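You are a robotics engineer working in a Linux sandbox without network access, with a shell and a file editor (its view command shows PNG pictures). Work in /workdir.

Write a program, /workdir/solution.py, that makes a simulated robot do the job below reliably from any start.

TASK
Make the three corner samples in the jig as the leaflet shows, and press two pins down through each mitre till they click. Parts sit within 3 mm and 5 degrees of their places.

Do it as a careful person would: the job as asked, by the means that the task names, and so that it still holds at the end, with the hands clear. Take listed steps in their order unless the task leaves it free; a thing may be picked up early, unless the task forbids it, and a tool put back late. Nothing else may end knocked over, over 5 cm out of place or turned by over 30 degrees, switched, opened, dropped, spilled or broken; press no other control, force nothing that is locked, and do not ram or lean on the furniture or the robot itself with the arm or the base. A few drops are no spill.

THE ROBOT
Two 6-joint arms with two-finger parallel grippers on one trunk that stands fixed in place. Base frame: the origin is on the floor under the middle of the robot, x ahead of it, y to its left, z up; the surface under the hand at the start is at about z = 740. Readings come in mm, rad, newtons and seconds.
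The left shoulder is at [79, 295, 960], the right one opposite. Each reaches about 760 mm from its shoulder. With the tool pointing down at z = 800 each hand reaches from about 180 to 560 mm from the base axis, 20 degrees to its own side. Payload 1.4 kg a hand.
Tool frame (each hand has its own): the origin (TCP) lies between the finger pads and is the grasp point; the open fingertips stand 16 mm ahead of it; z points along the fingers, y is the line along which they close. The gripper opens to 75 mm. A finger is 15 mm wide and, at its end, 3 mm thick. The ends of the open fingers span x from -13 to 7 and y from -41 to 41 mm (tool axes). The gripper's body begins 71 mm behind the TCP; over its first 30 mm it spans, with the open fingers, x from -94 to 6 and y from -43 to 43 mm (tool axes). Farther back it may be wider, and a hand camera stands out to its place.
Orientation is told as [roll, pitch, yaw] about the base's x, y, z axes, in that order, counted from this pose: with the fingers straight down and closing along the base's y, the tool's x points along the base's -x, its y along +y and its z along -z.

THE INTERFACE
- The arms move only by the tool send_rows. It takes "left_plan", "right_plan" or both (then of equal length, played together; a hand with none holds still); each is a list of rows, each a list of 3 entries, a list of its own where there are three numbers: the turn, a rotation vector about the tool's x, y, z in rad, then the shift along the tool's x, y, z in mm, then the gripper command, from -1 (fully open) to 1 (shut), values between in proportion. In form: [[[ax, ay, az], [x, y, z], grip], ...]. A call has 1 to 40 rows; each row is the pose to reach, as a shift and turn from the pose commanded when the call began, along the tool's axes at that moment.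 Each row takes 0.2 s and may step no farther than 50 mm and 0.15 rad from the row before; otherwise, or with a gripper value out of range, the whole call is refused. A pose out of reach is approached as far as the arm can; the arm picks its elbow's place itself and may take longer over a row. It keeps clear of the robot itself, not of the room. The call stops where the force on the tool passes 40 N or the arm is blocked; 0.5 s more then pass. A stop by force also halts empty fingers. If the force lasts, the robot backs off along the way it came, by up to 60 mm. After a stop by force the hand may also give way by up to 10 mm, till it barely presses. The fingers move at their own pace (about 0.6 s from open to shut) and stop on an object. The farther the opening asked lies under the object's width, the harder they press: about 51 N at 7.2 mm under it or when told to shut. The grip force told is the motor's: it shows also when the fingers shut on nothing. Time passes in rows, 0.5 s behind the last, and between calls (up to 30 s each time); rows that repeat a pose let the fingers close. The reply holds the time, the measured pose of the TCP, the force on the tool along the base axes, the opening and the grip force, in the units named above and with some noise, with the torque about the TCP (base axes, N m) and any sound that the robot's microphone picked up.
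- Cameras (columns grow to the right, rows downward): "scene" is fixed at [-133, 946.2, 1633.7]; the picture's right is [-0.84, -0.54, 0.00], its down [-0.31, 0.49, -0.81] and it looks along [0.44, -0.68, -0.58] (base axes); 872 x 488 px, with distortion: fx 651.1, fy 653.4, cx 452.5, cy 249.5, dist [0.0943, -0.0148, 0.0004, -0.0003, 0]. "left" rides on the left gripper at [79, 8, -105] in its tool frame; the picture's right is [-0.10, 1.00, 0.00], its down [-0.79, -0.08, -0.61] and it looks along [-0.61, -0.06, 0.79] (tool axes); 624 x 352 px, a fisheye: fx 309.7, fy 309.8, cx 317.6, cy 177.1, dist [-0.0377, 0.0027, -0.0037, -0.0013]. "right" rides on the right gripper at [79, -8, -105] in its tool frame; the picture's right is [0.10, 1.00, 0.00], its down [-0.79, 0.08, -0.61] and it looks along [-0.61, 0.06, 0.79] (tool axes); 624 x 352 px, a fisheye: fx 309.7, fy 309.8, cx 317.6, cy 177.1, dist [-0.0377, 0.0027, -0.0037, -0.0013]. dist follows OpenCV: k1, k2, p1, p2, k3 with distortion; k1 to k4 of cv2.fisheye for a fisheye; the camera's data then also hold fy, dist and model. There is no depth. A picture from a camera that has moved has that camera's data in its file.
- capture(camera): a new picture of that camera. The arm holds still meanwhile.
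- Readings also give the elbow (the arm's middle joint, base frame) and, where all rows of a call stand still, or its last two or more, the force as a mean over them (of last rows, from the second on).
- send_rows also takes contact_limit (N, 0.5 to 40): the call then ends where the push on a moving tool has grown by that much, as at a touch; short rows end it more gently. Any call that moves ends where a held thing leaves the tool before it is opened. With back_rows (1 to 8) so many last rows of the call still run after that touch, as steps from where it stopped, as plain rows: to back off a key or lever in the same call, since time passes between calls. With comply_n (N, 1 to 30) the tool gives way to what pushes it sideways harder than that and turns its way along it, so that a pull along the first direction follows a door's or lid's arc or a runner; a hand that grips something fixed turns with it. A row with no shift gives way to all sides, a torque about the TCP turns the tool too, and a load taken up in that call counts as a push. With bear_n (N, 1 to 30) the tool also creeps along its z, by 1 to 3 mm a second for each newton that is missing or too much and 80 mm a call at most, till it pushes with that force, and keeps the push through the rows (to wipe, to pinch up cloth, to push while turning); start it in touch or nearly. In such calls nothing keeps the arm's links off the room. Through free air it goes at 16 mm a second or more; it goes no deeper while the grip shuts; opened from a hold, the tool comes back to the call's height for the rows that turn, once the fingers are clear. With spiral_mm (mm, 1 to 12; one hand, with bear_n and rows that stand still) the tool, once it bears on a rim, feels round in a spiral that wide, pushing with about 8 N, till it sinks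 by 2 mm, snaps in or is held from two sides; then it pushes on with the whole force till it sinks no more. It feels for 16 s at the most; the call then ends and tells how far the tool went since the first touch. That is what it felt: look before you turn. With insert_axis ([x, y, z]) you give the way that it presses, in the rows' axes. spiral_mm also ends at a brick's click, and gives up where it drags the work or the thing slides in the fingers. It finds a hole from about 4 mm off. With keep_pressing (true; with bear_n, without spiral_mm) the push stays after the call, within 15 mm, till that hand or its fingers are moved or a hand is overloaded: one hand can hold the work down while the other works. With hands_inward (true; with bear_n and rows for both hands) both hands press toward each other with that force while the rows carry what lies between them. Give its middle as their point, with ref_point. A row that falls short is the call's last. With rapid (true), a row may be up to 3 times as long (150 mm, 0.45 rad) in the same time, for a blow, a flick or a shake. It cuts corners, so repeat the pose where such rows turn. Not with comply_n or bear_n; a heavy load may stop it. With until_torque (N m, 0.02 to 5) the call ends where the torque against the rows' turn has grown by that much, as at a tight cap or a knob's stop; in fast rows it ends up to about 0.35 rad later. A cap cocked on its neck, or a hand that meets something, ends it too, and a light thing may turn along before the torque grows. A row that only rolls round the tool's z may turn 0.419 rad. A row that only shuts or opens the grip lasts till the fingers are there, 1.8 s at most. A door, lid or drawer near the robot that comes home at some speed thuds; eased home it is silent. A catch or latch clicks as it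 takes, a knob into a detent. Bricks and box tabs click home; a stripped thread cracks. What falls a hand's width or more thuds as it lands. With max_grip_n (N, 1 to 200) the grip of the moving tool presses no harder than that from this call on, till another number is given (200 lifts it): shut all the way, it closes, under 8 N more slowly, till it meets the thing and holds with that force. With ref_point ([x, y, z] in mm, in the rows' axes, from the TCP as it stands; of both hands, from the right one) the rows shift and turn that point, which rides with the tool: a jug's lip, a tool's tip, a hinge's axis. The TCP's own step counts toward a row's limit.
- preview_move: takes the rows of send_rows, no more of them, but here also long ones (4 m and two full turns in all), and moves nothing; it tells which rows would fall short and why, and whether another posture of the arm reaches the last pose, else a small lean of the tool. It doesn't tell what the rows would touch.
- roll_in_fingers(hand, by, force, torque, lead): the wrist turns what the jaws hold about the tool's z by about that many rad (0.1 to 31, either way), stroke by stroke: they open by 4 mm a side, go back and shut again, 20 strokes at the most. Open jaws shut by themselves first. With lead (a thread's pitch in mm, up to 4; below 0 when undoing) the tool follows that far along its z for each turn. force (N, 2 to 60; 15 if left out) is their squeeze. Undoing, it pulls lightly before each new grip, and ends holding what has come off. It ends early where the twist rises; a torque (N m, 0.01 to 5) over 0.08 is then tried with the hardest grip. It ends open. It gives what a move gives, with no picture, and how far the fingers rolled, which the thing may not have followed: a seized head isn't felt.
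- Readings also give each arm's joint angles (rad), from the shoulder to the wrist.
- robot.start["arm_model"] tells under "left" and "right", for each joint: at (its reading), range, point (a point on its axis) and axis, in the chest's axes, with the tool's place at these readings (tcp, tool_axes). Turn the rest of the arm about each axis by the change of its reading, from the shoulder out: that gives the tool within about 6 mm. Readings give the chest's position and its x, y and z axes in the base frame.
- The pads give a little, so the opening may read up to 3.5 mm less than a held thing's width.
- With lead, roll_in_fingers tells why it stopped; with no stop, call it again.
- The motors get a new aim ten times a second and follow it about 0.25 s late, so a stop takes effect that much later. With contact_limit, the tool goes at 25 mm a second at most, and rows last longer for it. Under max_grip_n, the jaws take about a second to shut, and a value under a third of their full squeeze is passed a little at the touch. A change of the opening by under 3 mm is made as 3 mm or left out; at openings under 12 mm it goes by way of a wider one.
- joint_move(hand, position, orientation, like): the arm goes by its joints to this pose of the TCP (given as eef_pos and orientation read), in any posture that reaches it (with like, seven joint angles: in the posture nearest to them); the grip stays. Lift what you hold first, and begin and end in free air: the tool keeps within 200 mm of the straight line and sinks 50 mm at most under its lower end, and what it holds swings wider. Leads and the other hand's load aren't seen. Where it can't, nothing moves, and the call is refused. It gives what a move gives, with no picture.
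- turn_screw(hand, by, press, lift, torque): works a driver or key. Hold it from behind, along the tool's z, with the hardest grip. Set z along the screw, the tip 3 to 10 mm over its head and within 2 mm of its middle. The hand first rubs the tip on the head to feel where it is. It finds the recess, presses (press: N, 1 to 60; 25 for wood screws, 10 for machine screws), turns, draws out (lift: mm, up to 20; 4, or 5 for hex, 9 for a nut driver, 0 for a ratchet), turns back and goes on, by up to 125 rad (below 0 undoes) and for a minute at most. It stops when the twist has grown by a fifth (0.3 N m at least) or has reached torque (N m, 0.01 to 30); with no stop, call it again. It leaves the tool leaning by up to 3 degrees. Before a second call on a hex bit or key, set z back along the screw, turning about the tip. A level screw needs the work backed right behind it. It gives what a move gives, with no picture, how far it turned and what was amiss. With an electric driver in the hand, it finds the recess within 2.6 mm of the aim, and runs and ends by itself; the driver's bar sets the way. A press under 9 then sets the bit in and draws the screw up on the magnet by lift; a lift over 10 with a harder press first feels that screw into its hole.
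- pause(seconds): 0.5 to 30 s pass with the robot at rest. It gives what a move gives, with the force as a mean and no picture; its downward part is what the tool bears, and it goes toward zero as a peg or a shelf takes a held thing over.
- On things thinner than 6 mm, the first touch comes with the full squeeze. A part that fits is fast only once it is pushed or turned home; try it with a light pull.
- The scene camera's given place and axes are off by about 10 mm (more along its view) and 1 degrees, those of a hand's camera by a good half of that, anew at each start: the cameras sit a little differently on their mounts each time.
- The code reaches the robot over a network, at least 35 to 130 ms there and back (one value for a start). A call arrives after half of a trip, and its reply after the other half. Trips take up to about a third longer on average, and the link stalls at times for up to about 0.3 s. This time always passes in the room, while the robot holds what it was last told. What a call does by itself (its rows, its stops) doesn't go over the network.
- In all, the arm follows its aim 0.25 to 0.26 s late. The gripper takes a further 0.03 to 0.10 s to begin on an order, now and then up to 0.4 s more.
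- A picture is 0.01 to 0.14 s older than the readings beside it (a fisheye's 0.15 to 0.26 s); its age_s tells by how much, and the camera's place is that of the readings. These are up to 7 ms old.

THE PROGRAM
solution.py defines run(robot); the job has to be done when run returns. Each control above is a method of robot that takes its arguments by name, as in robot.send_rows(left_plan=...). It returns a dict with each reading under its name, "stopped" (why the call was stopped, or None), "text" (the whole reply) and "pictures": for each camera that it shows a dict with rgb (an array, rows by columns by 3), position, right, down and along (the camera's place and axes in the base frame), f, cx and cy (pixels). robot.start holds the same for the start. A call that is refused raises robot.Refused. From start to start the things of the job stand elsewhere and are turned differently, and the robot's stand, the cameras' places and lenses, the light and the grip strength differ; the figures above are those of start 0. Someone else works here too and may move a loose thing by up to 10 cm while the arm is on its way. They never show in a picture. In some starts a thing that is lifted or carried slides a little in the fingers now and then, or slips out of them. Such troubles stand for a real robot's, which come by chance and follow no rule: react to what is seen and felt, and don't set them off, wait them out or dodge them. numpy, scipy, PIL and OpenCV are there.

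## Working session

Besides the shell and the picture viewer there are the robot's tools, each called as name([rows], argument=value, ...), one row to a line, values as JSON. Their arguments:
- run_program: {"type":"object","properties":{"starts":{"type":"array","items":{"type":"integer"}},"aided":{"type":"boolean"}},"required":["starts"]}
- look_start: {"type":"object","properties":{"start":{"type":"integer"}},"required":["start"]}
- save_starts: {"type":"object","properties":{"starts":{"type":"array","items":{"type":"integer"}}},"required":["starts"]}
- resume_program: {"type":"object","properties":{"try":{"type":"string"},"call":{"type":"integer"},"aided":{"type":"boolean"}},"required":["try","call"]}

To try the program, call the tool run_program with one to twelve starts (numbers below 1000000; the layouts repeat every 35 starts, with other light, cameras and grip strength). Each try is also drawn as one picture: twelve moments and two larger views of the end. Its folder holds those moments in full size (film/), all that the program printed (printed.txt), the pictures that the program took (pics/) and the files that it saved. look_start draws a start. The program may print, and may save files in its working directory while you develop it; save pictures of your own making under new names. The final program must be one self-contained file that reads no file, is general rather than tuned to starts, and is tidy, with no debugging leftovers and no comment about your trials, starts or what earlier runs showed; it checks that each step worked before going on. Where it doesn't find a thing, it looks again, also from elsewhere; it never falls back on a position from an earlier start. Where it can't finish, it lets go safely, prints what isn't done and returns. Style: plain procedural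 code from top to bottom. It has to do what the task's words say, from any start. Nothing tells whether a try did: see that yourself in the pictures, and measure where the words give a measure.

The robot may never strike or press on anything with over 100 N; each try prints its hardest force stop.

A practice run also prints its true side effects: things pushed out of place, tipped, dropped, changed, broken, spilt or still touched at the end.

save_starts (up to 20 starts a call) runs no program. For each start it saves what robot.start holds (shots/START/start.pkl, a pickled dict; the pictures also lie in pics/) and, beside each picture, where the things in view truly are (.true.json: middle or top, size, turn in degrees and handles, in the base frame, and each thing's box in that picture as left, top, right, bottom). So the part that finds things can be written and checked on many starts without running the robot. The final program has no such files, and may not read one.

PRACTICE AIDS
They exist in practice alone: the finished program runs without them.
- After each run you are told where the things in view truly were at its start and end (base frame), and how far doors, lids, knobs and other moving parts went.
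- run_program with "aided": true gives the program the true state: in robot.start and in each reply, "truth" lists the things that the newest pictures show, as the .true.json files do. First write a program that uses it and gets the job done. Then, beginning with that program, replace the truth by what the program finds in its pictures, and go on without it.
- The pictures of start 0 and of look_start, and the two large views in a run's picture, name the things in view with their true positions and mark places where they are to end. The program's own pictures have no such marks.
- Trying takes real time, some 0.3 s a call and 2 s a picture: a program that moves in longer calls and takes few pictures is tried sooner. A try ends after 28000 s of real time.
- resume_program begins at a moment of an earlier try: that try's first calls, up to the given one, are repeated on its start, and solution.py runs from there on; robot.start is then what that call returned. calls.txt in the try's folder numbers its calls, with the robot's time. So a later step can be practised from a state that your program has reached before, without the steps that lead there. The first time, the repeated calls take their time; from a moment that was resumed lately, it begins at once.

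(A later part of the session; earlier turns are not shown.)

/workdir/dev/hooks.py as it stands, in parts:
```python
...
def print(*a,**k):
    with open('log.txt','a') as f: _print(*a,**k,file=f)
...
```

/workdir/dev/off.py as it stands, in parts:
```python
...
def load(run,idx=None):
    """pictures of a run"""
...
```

```bash
cd /workdir && grep -v -E "aimed" runs/047_start385/log.txt | head -14 | cut -c1-150;  grep -v aimed runs/047_start366/log.txt | head -8| cut -c1-150; sed -n 100,112p runs/047_start385/calls.txt | cut -c1-200; cat > t132.py <<'E'
import pickle,glob,sys,numpy as np
np.set_printoptions(precision=0,suppress=True,linewidth=200)
for r in ('383','364'):
  k=0
  for s in pickle.load(open('runs/046_start%s/sends.pkl'%r,'rb')):
    if s[1]=='settle' and s[6][2]<0.5 and k<14: k+=1; print(r,s[7],'q2 %.3f aim2 %.3f'%(s[6][2],s[5][2]),'aim-q0',(s[5]-s[4])[1:4]*1e3,'moved',(s[6]-s[4])[1:4]*1e3,'daim',(s[5]-s[3])[1:4]*1e3)
E
python t132.py
```

```text
0 [10.   44.7  51.47 -1.11  0.5  -7.26  2.1 ] [ 0.   12.46  2.59  0.    0.    0.  ]
1 [ 8.   59.7  59.71 -0.3   0.15 -8.29  2.1 ] [ 0.   12.56  9.49 -4.03  0.    0.  ]
2 [  8.    59.9   84.99  -0.03   0.06 -13.67   6.  ] [ 0.   28.64  4.77 -2.33  0.   -0.04]
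0 [ 2.    5.2  52.02 -0.81  0.39 -8.48  2.1 ] [  0.    -3.07  47.64 -23.02   0.     0.  ]
1 [ 5.   32.7  23.71 -0.87  0.36 -6.96  2.  ] [  0.    19.54 -10.28   9.8    0.     0.05]
2 [ 10.    70.1   34.38  -1.01   0.51 -12.66   6.1 ] [  0.    31.86 -12.17  10.27   0.    -0.01]
0 [ 4.   13.   36.69  0.43 -0.07 -8.31  2.1 ] [  0.     8.44  18.38 -11.13   0.     0.  ]
1 [ 2.    9.5  30.74  0.66 -0.23 -8.23  2.3 ] [ 0.   10.91 12.74 -7.16  0.    0.  ]
2 [  3.    18.9   33.54   0.17   0.03 -14.81   6.  ] [ 0.   34.37  1.28  2.85  0.    0.  ]
0 [  3.    11.3  146.69  -0.91   0.4   -8.37   2.1 ] [  0.     4.36  22.32 -12.08   0.     0.09]
1 [ 3.   15.6  27.57  0.75 -0.27 -9.52  2.  ] [ 0.   18.52  0.47 -1.55  0.    0.  ]
2 [  2.     9.5   19.41   0.15  -0.01 -12.52   6.  ] [ 0.   24.21  2.3  -0.28  0.   -0.06]
0 [  7.    28.2   62.99  -0.54   0.32 -16.7    2.1 ] [  0.    46.67 -29.92  18.33   0.     0.  ]
1 [  5.    32.9   39.52   0.12   0.02 -15.28   2.  ] [ 0.   24.52 16.57 -7.77  0.    0.01]
0 [  8.    36.4   26.9   -0.57   0.23 -13.64   2.1 ] [ 0.   18.49 11.19 -6.4   0.   -0.29]
1 [  9.    71.2   46.72   0.2   -0.09 -16.6    1.9 ] [ 0.   25.15 20.24 -7.19  0.    0.  ]
2 [10.   81.4  64.85 -0.72  0.27 -8.96  5.9 ] [ 0.   10.71 15.9  -4.59  0.   -0.01]
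0 [ 10.    51.3   76.82   0.17  -0.06 -18.15   1.8 ] [  0.    30.47 -14.83   9.88   0.     0.  ]
1 [  4.    27.4   44.96  -0.23   0.12 -18.05   2.  ] [  0.    10.02  53.88 -21.05   0.     0.  ]
2 [ 6.   35.9  56.09  3.9  -1.43 -0.42  6.3 ] [  0.    29.49 -17.89   8.37   0.05   0.02]
0 [  4.    13.5   36.14  -1.33   0.49 -10.68   1.9 ] [ 0.   17.47 18.63 -4.54  0.    0.  ]
1 [ 4.   27.3  30.8  -0.63  0.25 -9.73  1.9 ] [ 0.   15.85  0.   -2.78  0.    0.  ]
100 94.9 s send_rows
101 95.7 s joint_move
102 96.5 s send_rows
103 97.4 s joint_move
104 98.2 s send_rows
105 99.0 s joint_move
106 99.2 s capture
107 100.1 s joint_move
108 100.9 s send_rows
109 101.8 s joint_move
110 102.6 s send_rows
111 103.5 s joint_move
112 104.3 s send_rows
383 223 q2 0.422 aim2 0.454 aim-q0 [ 50. -29.   0.] moved [ 55. -60.  14.] daim [ 63. -52.  15.]
383 223 q2 0.356 aim2 0.446 aim-q0 [-33.  24.   0.] moved [ 19. -67.  46.] daim [-28.  -8.  14.]
383 223 q2 0.417 aim2 0.370 aim-q0 [26. 14.  0.] moved [ -9.  61. -30.] daim [ 78. -77.  46.]
383 223 q2 0.342 aim2 0.415 aim-q0 [-30.  -2.   0.] moved [ 23. -74.  39.] daim [-65.  45. -30.]
383 223 q2 0.403 aim2 0.340 aim-q0 [23. -2.  0.] moved [-13.  61. -33.] daim [ 75. -74.  39.]
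383 224 q2 0.375 aim2 0.365 aim-q0 [-27.  -2.   0.] moved [-11.   8.  -4.] daim [-15. -36.  20.]
383 224 q2 0.344 aim2 0.373 aim-q0 [-2. -2.  0.] moved [  4. -31.  13.] daim [14.  8. -4.]
383 224 q2 0.325 aim2 0.357 aim-q0 [27. 13.  0.] moved [ 35. -19.  10.] daim [ 33. -16.  13.]
383 224 q2 0.304 aim2 0.343 aim-q0 [-39.  18.   0.] moved [-14. -21.  10.] daim [-31. -14.  10.]
383 224 q2 0.337 aim2 0.328 aim-q0 [25. 24.  0.] moved [  8.  33. -17.] daim [ 49. -15.  10.]
383 225 q2 0.298 aim2 0.347 aim-q0 [-43.  42.   0.] moved [ 8. -7. 36.] daim [-41.  12.  10.]
383 225 q2 0.391 aim2 0.300 aim-q0 [-2.  2.  0.] moved [-39.  93. -44.] daim [ 49. -47.  36.]
383 225 q2 0.288 aim2 0.347 aim-q0 [ -2. -44.   0.] moved [   7. -103.   14.] daim [-39.  47. -44.]
383 225 q2 0.361 aim2 0.338 aim-q0 [23. 50.  0.] moved [ 17.  74. -12.] daim [32. -9. 14.]
364 181 q2 0.421 aim2 0.406 aim-q0 [ 55. -20.   0.] moved [31. -5. -5.] daim [ 57. -37.   7.]
364 181 q2 0.419 aim2 0.419 aim-q0 [23. -2.  0.] moved [14. -2. -2.] daim [-1. 13. -5.]
364 181 q2 0.429 aim2 0.433 aim-q0 [-33.  14.   0.] moved [-14.  10.   6.] daim [-42.  14.  -2.]
364 181 q2 0.387 aim2 0.407 aim-q0 [ 24. -22.   0.] moved [ 18. -42.   5.] daim [ 44. -26.   6.]
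364 181 q2 0.449 aim2 0.415 aim-q0 [-28.  28.   0.] moved [-27.  62. -13.] daim [-35.   8.   5.]
364 182 q2 0.424 aim2 0.428 aim-q0 [ 27. -23.   0.] moved [ 16. -26.   1.] daim [ 25. -20.  -1.]
364 182 q2 0.456 aim2 0.443 aim-q0 [-27.  19.   0.] moved [-13.  32.  -1.] daim [-38.  15.   1.]
364 182 q2 0.422 aim2 0.429 aim-q0 [ 24. -27.   0.] moved [  9. -33.  -1.] daim [ 38. -14.  -1.]
364 182 q2 0.443 aim2 0.447 aim-q0 [-26.  24.   0.] moved [-8. 20. -2.] daim [-41.  18.  -1.]
364 183 q2 0.456 aim2 0.414 aim-q0 [ 29. -15.   0.] moved [  6.  27. -24.] daim [ 32. -27.  11.]
364 183 q2 0.444 aim2 0.470 aim-q0 [-35.  14.   0.] moved [ -1. -12.  13.] daim [-59.  56. -24.]
364 184 q2 0.450 aim2 0.461 aim-q0 [-32.  -2.   0.] moved [ -3. -13.   9.] daim [-31.  20. -10.]
364 184 q2 0.418 aim2 0.448 aim-q0 [-2. -2.  0.] moved [  1. -32.   9.] daim [ 28. -13.   9.]
364 184 q2 0.443 aim2 0.438 aim-q0 [23. 20.  0.] moved [ 5. 25. -7.] daim [ 27. -10.   9.]
```

```bash
cd /workdir && wc -l src/*.py && cat src/h_pins.py
```

```text
   167 src/a_geom.py
   209 src/b_vision.py
   106 src/c_models.py
   366 src/d_arm.py
   368 src/e_plan.py
   348 src/f_find.py
   306 src/g_legs.py
   395 src/h_pins.py
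   377 src/i_loose.py
    47 src/j_run.py
  2689 total


# ---------------------------------------------------------------- seeing the pins

def summit(scores):
    """The place of the highest score, to a fraction of a cell, and that score."""
    i, j = np.array(np.unravel_index(scores[1:-1, 1:-1].argmax(), np.array(scores.shape) - 2)) + 1
    trios = scores[i - 1:i + 2, j], scores[i, j - 1:j + 2]
    return np.array([i, j]) + [np.clip((a - c) / min(a - 2 * b + c, -1e-6) / 2, -0.5, 0.5) for a, b, c in trios], scores[i, j]


def tip_scores(picture, centre, along):
    """How well a thin bar that runs along a direction ends at each half pixel about centre."""
    v, u = np.meshgrid(np.arange(-24, 24.1, 0.5), np.arange(-18, 18.1, 0.5), indexing='ij')
    uv = centre + v[..., None] * along + u[..., None] * [along[1], -along[0]]
    patch = sample(picture['soft'], uv)
    stands_out = norm((patch - median_filter(patch, (1, 23, 1))) @ (np.eye(3) * 2 - 1 / 3))
    material = cast(seen_from(picture['pose'], world_items()) + picture['own'], pixel_rays(picture, uv.reshape(-1, 2)))[2]
    seen = cv2.erode((material == MATERIAL['blue']).reshape(u.shape).astype(np.uint8), np.ones((5, 13), np.uint8)) * 1.0
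    v, u = np.meshgrid(np.arange(-9, 9.1, 0.5), np.arange(-4.5, 4.6, 0.5), indexing='ij')
    bar, flanks = np.exp(-(u / 1.5) ** 2), (np.abs(u) > 2.4) * 1.0
    end, shaft, beyond, beside = [correlate(stands_out * seen, w) / (correlate(seen, w) + 0.1 * w.sum()) for w in (
        bar * (v < 0) * (v > -3.1), bar * (v < 0), bar * (v > 0) * (v < 3.1), flanks * (v < 3))]
    scores = np.minimum(end, 1.3 * shaft) - beyond + 0.5 * (np.minimum(shaft, 1.3 * end) - 2 * beside)
    return (scores * cv2.erode(seen, np.ones((9, 1), np.uint8)))[20:-20, 18:-18]


def take_clue(pin, end, normals, point):
    """Takes in that an end of a held pin lies on planes through a point. The longer a normal, the surer its plane."""
    def misfit(ends):
        return np.r_[pin['clues'] @ np.r_[ends, -1], 10 * (norm(ends[3:] - ends[:3]) - PIN_LENGTH)]

    pin['clues'] = np.vstack([pin['clues'], np.c_[normals * (end == 'head'), normals * (end == 'tip'), normals @ point]])
    pin['head'], pin['tip'] = least_squares(misfit, np.r_[pin['head'], pin['tip']]).x.reshape(2, 3)


def doubt_pin(pin, along, head, tip):
    """From now on a held pin's place is known only this well: along it, and across it at its head and at its tip."""
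    shank, pin['clues'] = unit(pin['tip'] - pin['head']), np.zeros((0, 7))
    axes = np.array([shank, np.cross(shank, (0, 1, 0)), (0, 1, 0)])
    take_clue(pin, 'head', axes / [[along], [head], [0.05]], pin['head'])
    take_clue(pin, 'tip', axes[1:] / tip, pin['tip'])
    pin['shifted'] = along > 1


def across_sight(hand, point):
    """Two directions square to the camera's line of sight to a point of the tool, the first one along the pads."""
    ray = unit(point - S[hand]['mount'][:3, 3])
    down = unit(np.cross((0, 1, 0), ray))
    return np.array([down, np.cross(ray, down)])


def see_head(hand, pin, picture):
    """Measures the held pin's head, where it ends the sliver of the board's blue that shows between the fingers."""
    def blue_at(points):
        return sample(picture['soft'], project(picture, apply(view, points))) @ (-1, 0, 1)

    view = inv(S[hand]['mount'])
    slit = pin['head'] + np.arange(-12, 7.1, 0.25)[:, None] * across_sight(hand, pin['head'])[0]
    blue = blue_at(slit[:, None] + grid([0], np.arange(-1, 1.1, 0.25), [0])).mean(1)
    blue /= max(np.median(blue_at(grid([-2, 0, 2, 4], [-6, -4, 4, 6], [28.0, 32.0]))), 10)
    behind = cast(seen_from(picture['pose'], world_items()), unit(apply(view, slit)))[2] == MATERIAL['blue']
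    drop = np.convolve(blue, np.sign(np.arange(-6, 7)) / 6, 'same') * (np.convolve(behind, np.ones(17), 'same') == 17)
    note('    head', DEV['n'], drop.argmax() / 4 - 12, '%.2f' % drop.max())
    if drop.max() > 0.15:
        rim = slit[drop.argmax()]
        down = across_sight(hand, rim)[:1]
        take_clue(pin, 'head', down / 0.25, rim + 2 * down[0] * norm(np.cross(down[0], unit(pin['tip'] - pin['head']))))


def see_tip(hand, pin, picture):
    """Measures the held pin's tip against the blue of the board. Tells whether it was seen."""
    view, shank = inv(S[hand]['mount']), unit(pin['tip'] - pin['head'])
    end = apply(view, pin['tip'] - shank)  # the very point is too thin to show
    centre = project(picture, end)
    along = unit(centre - project(picture, apply(view, pin['head'])))
    place, score = summit(tip_scores(picture, centre, along))
    note('    tip', DEV['n'], place / 2 - [14, 9], '%.0f' % score)
    if score > 16:
        pixel = centre + (place / 2 - [14, 9]) @ [along, [along[1], -along[0]]]
        tip = apply(inv(view), pixel_rays(picture, pixel[None])[0] * norm(end)) + shank
        take_clue(pin, 'tip', across_sight(hand, tip) / 0.2, tip)
    return score > 16


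def see_hole(picture, name, pin):
    """Measures a hole in a sample's top, unless the hand or the pin hides it."""
    view, hole = inv(picture['pose']), S['holes'][name]
    shank = project(picture, apply(view @ picture['tool'], np.linspace(pin['head'], pin['tip'], 20)))
    hidden = cast(picture['own'], unit(apply(view, hole + grid([-2.5, 2.5], [-2.5, 2.5], [0]))))[1].max() >= 0
    if hidden or norm(shank - project(picture, apply(view, hole))).min() < 6.5:
        return
    patch = sample(picture['soft'], project(picture, apply(view, hole + grid(*[np.arange(-4, 4.1, 0.25)] * 2, [0]))))
    odd = (norm(patch - np.median(patch, 0)) / norm(np.median(patch, 0))).reshape(33, 33)
    place, strength = summit((cv2.GaussianBlur(odd, (0, 0), 2.5) - cv2.GaussianBlur(odd, (0, 0), 7))[8:-8, 8:-8])
    if strength > 0.06 and np.abs(place - 8).max() < 7.4:
        S['holes'][name] = hole + np.r_[place * 0.25 - 2, 0] * min(strength / 0.2, 0.85)
    note('    hole', DEV['n'], place * 0.25 - 2, '%.2f' % strength, (S['holes'][name] - [JIG_X, STATION_Y[name[0]] + HOLES_Y[name[1]], 0])[:2])


# ---------------------------------------------------------------- handling the pins

HEAD_IN_HAND = np.array([1.5, 0.0, 11.5])
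SHOULDER = np.eye(6)[1]
PIN_SEARCH = [(0, 0), (0, 0), (-0.6, 0), (0.9, 0), (0, 1), (0, -1), (0, 0), (-1.6, 0), (-0.9, 1), (-0.9, -1), (1, 1), (1, -1),
              (1.8, 0), (0, 0), (0, 0), (0, 0)]
PRESS_SEARCH = [-1.2, -2.2, -0.2, -1.2, -3.2, 0.8, -1.7, -0.7, -2.7, 1.8]
PIN_PATIENCE = 1500  # seconds
CORRIDOR_X = -16.0  # midway between the strip and the jig
INSPECT_X = -118.0  # in front of the strip, where the pin mirrors the table and not the board


def pin_yaw(world, hand, head, pitch, heights):
    """The least cost, and its yaw, for a pitched tool that has a pin's head at these heights over a place."""
    towards, best = head - apply(inv(S['board']), (60, 300 * SIDE[hand], 0)), (np.inf, 0.0)
    for turn in (0, 0.3, -0.3, 0.6, -0.6, 1.0, -1.0):
        yaw = np.arctan2(towards[1], towards[0]) + turn
        T = tool_pose(head, yaw, pitch) @ shift(-HEAD_IN_HAND)
        way = [joints_for(hand, shift(height * UP) @ T) for height in heights]
        if any(q is None for q in way):
            continue
        cost = 0.3 * turn ** 2 + 0.3 * yaw ** 2 + max(map(posture_cost, way))
        if cost < best[0] and clearance(world, hand_solids(shift(min(heights) * UP) @ T, 12)) > 0.5:
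            best = cost, yaw
    return best


def plan_pin(k, name):
    """The hand and its pitch for a pin and a hole, with its yaw at each of them. None if no hand reaches both."""
    world, least, plan = obstacles(), np.inf, None
    for pitch in np.arange(0, 1.01, 0.1):
        lean_cost = 4 * pitch ** 2 + 20 * max(pitch - 0.6, 0) ** 2
        for hand in HANDS if lean_cost < least else ():
            cost, yaw = pin_yaw(world, hand, S['holes'][name] + PIN_LENGTH * UP, pitch, (-14, 16))
            pick_cost, pick_yaw = pin_yaw(world, hand, S['pins'][k], pitch, (0, 30))
            if lean_cost + cost + 0.4 * pick_cost < least:
                least, plan = lean_cost + cost + 0.4 * pick_cost, (hand, pitch, pick_yaw, yaw)
    return plan


def holds_pin(hand):
    return bool(1.0 < S[hand]['gap'] < 5)


def take_pin(hand, top, yaw, pitch, tries):
    """Draws up a standing pin by its head, gripping so much lower at each try. Gives it in the tool's frame, or None."""
    T = tool_pose(top, yaw, pitch) @ shift(-HEAD_IN_HAND)
    for lower in tries:
        S[hand]['opening'] = 14.0
        move_to(hand, shift(30 * UP) @ T)
        look(hand)
        slide_to(hand, T)
        for _ in range(2):
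            settle(hand, shift(-lower * UP) @ T, HEAD_IN_HAND, (0.8, 0.8, 0.02), 6)
            tool = look(hand)['tool']
        head, tip = apply(inv(tool), [top, top - PIN_LENGTH * UP]) * [1, 0, 1]
        set_gap(hand, 0.0)
        if not holds_pin(hand):
            set_gap(hand, 14.0)
        slide_to(hand, shift(22 * UP) @ T, 5)
        note('  take', top[1].round(), 'gap', S[hand]['gap'], apply(inv(tool), top))
        if holds_pin(hand):
            pin = {'head': head, 'tip': tip}
            doubt_pin(pin, 0.4, 0.8, 1.4)
            return pin
    return None


def inspect_pin(hand, pin, y, yaw):
    """Holds the pin before the board's blue and measures both its ends. Tells whether its tip showed."""
    middle, world = (pin['head'] + pin['tip']) / 2, obstacles()
    for pitch, aside in ((0.15, 30), (0, 0), (-0.12, 60), (0.3, 70), (-0.25, 20)):
        R = tool_pose(UP, yaw, pitch)[:3, :3]
        ray = R @ unit(middle - S[hand]['mount'][:3, 3])
        T = pose(R, (INSPECT_X, y + aside * SIDE[hand], 0) - 60 * ray) @ shift(-middle)
        if holds_pin(hand) and clearance(world, hand_solids(T, 3), 14) == 14 and move_to(hand, T):
            picture = look(hand)
            see_head(hand, pin, picture)
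            if holds_pin(hand) and see_tip(hand, pin, picture):
                return True
    return False


def head_room(pin, R):
    """How high the held pin's head stays over the fingertips, with the tool turned to R."""
    return ((pin['head'] - grid([-5.9, 6.5], [0], [16.5])) @ R[2]).max()


def upright_turn(hand, pin, name, yaw, pitch):
    """The tool's turn that stands the held pin upright over its hole, as nearly as the arm allows."""
    x, y, z = unit(pin['tip'] - pin['head'])
    for part in (1, 0.7, 0.35, 0):
        roll = np.clip(y, -0.05, 0.05) - np.arcsin(y)
        R = rot_z(yaw) @ rot_x(part * roll) @ rot_y(-pitch - part * np.clip(np.arctan2(x, z) - pitch, -0.35, 0.35)) @ DOWN
        if all(joints_for(hand, pose(R, S['holes'][name] + height * UP) @ shift(-pin['head'])) is not None for height in (7, 41)):
            break
    return R


def shoulder_fall(hand, point):
    """The way that a point of the tool rises with the shoulder, for each mm of height, and the mm that it sinks per rad."""
    rate = board_jacobian(hand, point)[:3, 1]
    return rate / rate[2], -rate[2]


def aim_over(hand, point, R, target):
    """Holds a point of the tool where the shoulder alone will bring it down on a place, which target tells from each
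    picture. Gives its height over that place, or None."""
    for attempt in range(10):
        picture = look(hand)
        goal, place, slope = target(picture), apply(picture['tool'], point), shoulder_fall(hand, point)[0]
        if goal is None:
            break
        miss = goal + 4.5 * slope - place
        across = (miss - slope * miss[2])[:2]
        if norm(across) < 0.4 + 0.08 * attempt and abs(miss[2]) < 2.5:
            note('   aimed', attempt, DEV['n'], across, pin_truth(DEV['hole']))
            return place[2] - goal[2]
        settle(hand, pose(R, apply(tool_now(hand), point) + miss) @ shift(-point), point, (0.35, 1.8, 0.06), 5, slope)
        rest(hand)
    note('   aimed X', DEV['n'], [0, 0])
    return None


def dip(hand, point, depth):
    """Lowers a point of the tool softly, by the shoulder alone."""
    start = S[hand]['q'] + friction_lead(hand, SHOULDER)
    parts = np.linspace(0, depth, int(depth / 1.5) + 2)
    send(hand, [start + SHOULDER * part / shoulder_fall(hand, point)[1] for part in parts])


def seen_over(hand, point, name):
    """Where a point of the pushing tool is seen, counted from a hole."""
    return apply(look(hand, True)['tool'], point) - S['holes'][name]


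def land(hand, point, name, height):
    """Lowers a point of the tool from a height over a hole till it rests or is well in.
    Gives where it is seen after the first dip and after the last."""
    places = []
    for _ in range(3):
        dip(hand, point, 4 + np.clip(height, 0, 9))
        places.append(seen_over(hand, point, name))
        note('   dip', DEV['n'], places[-1], S[hand]['force'], pin_truth(name))
        before, height = height, places[-1][2]
        if height < -4 or height > before - 0.8:
            break
    return places[0], places[-1]


def lift_pin(hand, pin, on_top):
    """Lifts the held pin off a sample. The deeper it has been led, the more it may have shifted in the fingers;
    if it has rested on the sample's top, that tells how far its tip stands out."""
    tool = look(hand, True)['tool']
    depth = SAMPLE_TOP - apply(tool, pin['tip'])[2]
    doubt_pin(pin, *np.minimum(np.array([0.3, 0.7, 1.5]) + abs(depth) * np.array([0.5, 0.3, 1.5]), (4, 2.5, 12)))
    if on_top or abs(depth) < 1.3:
        take_clue(pin, 'tip', tool[2:3, :3] / 0.35, pin['tip'] + depth * tool[2, :3])
        pin['shifted'] = False
    ease(hand)
    free = shift((max(depth, 0) + 12) * UP) @ tool_now(hand)
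    for pull in (0, 4, 8, 12):
        if tool_now(hand)[2, 3] < free[2, 3] - 4:
            follow(hand, between(hand, S[hand]['q'], joints_toward(hand, free), 3), leading(hand, pin['head'], pull * UP))
            note('   lift', pull, (tool_now(hand) - free)[:3, 3]) if pull else None


def feel_tip(hand, pin, name, R):
    """Sets the held pin's tip softly on the flat of a sample's top, beside the holes."""
    spot, height = np.array([JIG_X, STATION_Y[name[0]] + 24, SAMPLE_TOP + 2]), np.inf
    move_to(hand, pose(R, spot + 16 * UP) @ shift(-pin['tip']))
    aim_over(hand, pin['tip'], R, lambda picture: spot)
    for _ in range(8):
        dip(hand, pin['tip'], 4.5)
        before, height = height, seen_over(hand, pin['tip'], name)[2]
        note('   feel', DEV['n'], apply(DEV['T'], pin['tip']) - spot + 2 * UP, held_truth(pin))
        if height < -7 or before - height < 0.8 and height < 4:
            break
    lift_pin(hand, pin, True)


def sink_pin(hand, pin, name, R):
    """Leads the pin on lightly. Where it catches, it is swayed ever wider and pushed ever harder by turns.
    Tells whether it went halfway down."""
    T, height = pose(R, S['holes'][name]) @ shift(-pin['head']), seen_over(hand, pin['head'], name)[2]
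    halfway = max(13.5, head_room(pin, R) + 2)
    for turn in range(24):
        if height < halfway or height > 20.5 and turn > 3 or not holds_pin(hand):
            break
        radius, force = min(0.3 + 0.4 * turn, 6.5), 1 if height > 20.5 else 2.5
        if turn % 2 and turn > 2 and height < 19:
            radius, force = 0, min(3.5 + 0.6 * turn, 12)
        circle = [rot_z(1.9 * (turn + part)) @ (radius, 0, height - 2) for part in (0.5, 1)]
        follow(hand, [joints_toward(hand, shift(place) @ T) for place in circle], leading(hand, pin['head'], -force * UP))
        height = seen_over(hand, pin['head'], name)[2]
        note('   sink', turn, apply(DEV['T'], pin['head']) - S['holes'][name], S[hand]['force'], pin_truth(name))
    return height < halfway


def pin_is_guided(hand, pin, name, R):
    """Urges the held pin to both sides. One in its hole holds the hand there; one that has folded aside lets it go."""
    ease(hand)
    height = max(seen_over(hand, pin['head'], name)[2], head_room(pin, R) + 3)
    T, places = pose(R, S['holes'][name] + height * UP) @ shift(-pin['head']), []
    for aside in (5, -5):
        follow(hand, [joints_toward(hand, shift(0.5 * UP) @ T @ shift((0, aside, 0)))] * 2)
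        places.append(seen_over(hand, pin['head'], name))
    note('   guided %.1f' % norm((places[0] - places[1])[:2]), places[1], pin_truth(name))
    settle(hand, T, pin['head'], (0.6, 2, 0.05), 4)
    return norm((places[0] - places[1])[:2]) < 5.5 and norm((places[0] + places[1])[:2] / 2) < 3.5


def push_down(hand, point, name, lowest, most):
    """Pushes harder and harder with a point of the tool, till it clicks or is as low as it can get. Gives its height."""
    arm, lead, start = S[hand], leading(hand, point, -UP), tool_now(hand)
    q, top = joints_toward(hand, shift(-2 * UP) @ start), apply(start, point)[2] - SAMPLE_TOP
    for force in range(4, most + 1, 4):
        went = send(hand, between(hand, arm['aim'], q + lead * force, 6) + [q + lead * force])
        height = seen_over(hand, point, name)[2]
        note('   push', force, apply(DEV['T'], point) - S['holes'][name], arm['force'], arm['gap'], pin_truth(name), extra())
        if S['clicked'] or height < lowest or not went:
            break
    if went:
        send(hand, between(hand, arm['aim'], joints_toward(hand, shift((height - top) * UP) @ start), 20))
    ease(hand)
    return height


def enter_hole(hand, pin, name, R, aside):
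    """Brings the held pin down its hole as far as the fingers let it, and gives its head's height then.
    If it doesn't get there, it is lifted out again, and the next aim allows for how it has drifted."""
    def target(picture):
        see_hole(picture, name, pin)
        return S['holes'][name] + aside - S['drift'] if holds_pin(hand) else None

    move_to(hand, pose(R, S['holes'][name] + 16 * UP) @ shift(-pin['tip']))
    height = aim_over(hand, pin['tip'], R, target)
    if height is None:
        slide_to(hand, shift(10 * UP) @ tool_now(hand), 3)
        return None
    note('   held', aside - S['drift'], held_truth(pin))
    first, last = land(hand, pin['tip'], name, height)
    if last[2] > -1.3:
        S['drift'] = np.clip(S['drift'] + 0.35 * (first - aside), -1.5, 1.5) * (1, 1, 0)
    elif sink_pin(hand, pin, name, R) and pin_is_guided(hand, pin, name, R):
        least = head_room(pin, R)
        height = push_down(hand, pin['head'], name, least + 0.8, 20)
        if height < max(least + 2.6, 9.3) or not holds_pin(hand):
            return max(height, least if holds_pin(hand) else 14)
    lift_pin(hand, pin, False)
    return None


def press_pin(hand, name, height, R, aside):
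    """Presses a pin that stands so high with the lowest edge of the shut fingertips, if that comes down over its head."""
    edge = np.array([np.clip(0.3 - 16 * R[2, 0], 0, 6), 0, 16])
    slide_to(hand, pose(R, S['holes'][name] + (height + 12) * UP) @ shift(-edge))
    set_gap(hand, 0.0)
    rest(hand)
    above = aim_over(hand, edge, R, lambda picture: S['holes'][name] + aside + height * UP)
    for _ in range(3 if above is not None else 0):
        dip(hand, edge, above + 2.5)
        place = seen_over(hand, edge, name)
        note('   dip', DEV['n'], place, S[hand]['force'], pin_truth(name))
        before, above = above, place[2] - height
        if above < 1 or before - above < 0.6:
            if norm((place - aside)[:2]) < 2.7:
                push_down(hand, edge, name, 0.6, 24)
            break
    ease(hand)


def drive_pin(hand, name, height, yaw, pitch):
    """Lets go of a pin that stands so high in its hole, and presses it home. Tells whether it clicked."""
    note('   after', DEV['n'], height, pin_truth(name))
    set_gap(hand, 12.0)
    for aside in PRESS_SEARCH:
        slide_to(hand, shift(8 * UP) @ tool_now(hand))
        if S['clicked']:
            break
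        press_pin(hand, name, height, tool_pose(UP, yaw, pitch)[:3, :3], rot_z(yaw) @ (aside, 0, 0))
        note('   pressed', DEV['n'], S['clicked'], pin_truth(name))
    slide_to(hand, shift(14 * UP) @ tool_now(hand))
    return S['clicked']


def lay_down_pin(hand, pin, y, yaw, pitch):
    """Lets go of a pin just over the board."""
    note('  LAY DOWN', pin['head'], pin['tip'])
    R = tool_pose(UP, yaw, pitch)[:3, :3]
    T = pose(R, (CORRIDOR_X, y, max((R @ (pin['head'] - pin['tip']))[2], head_room(pin, R)) + 1)) @ shift(-pin['head'])
    move_to(hand, shift(25 * UP) @ T)
    slide_to(hand, T)
    set_gap(hand, 14.0)
    slide_to(hand, shift(20 * UP) @ tool_now(hand))
```

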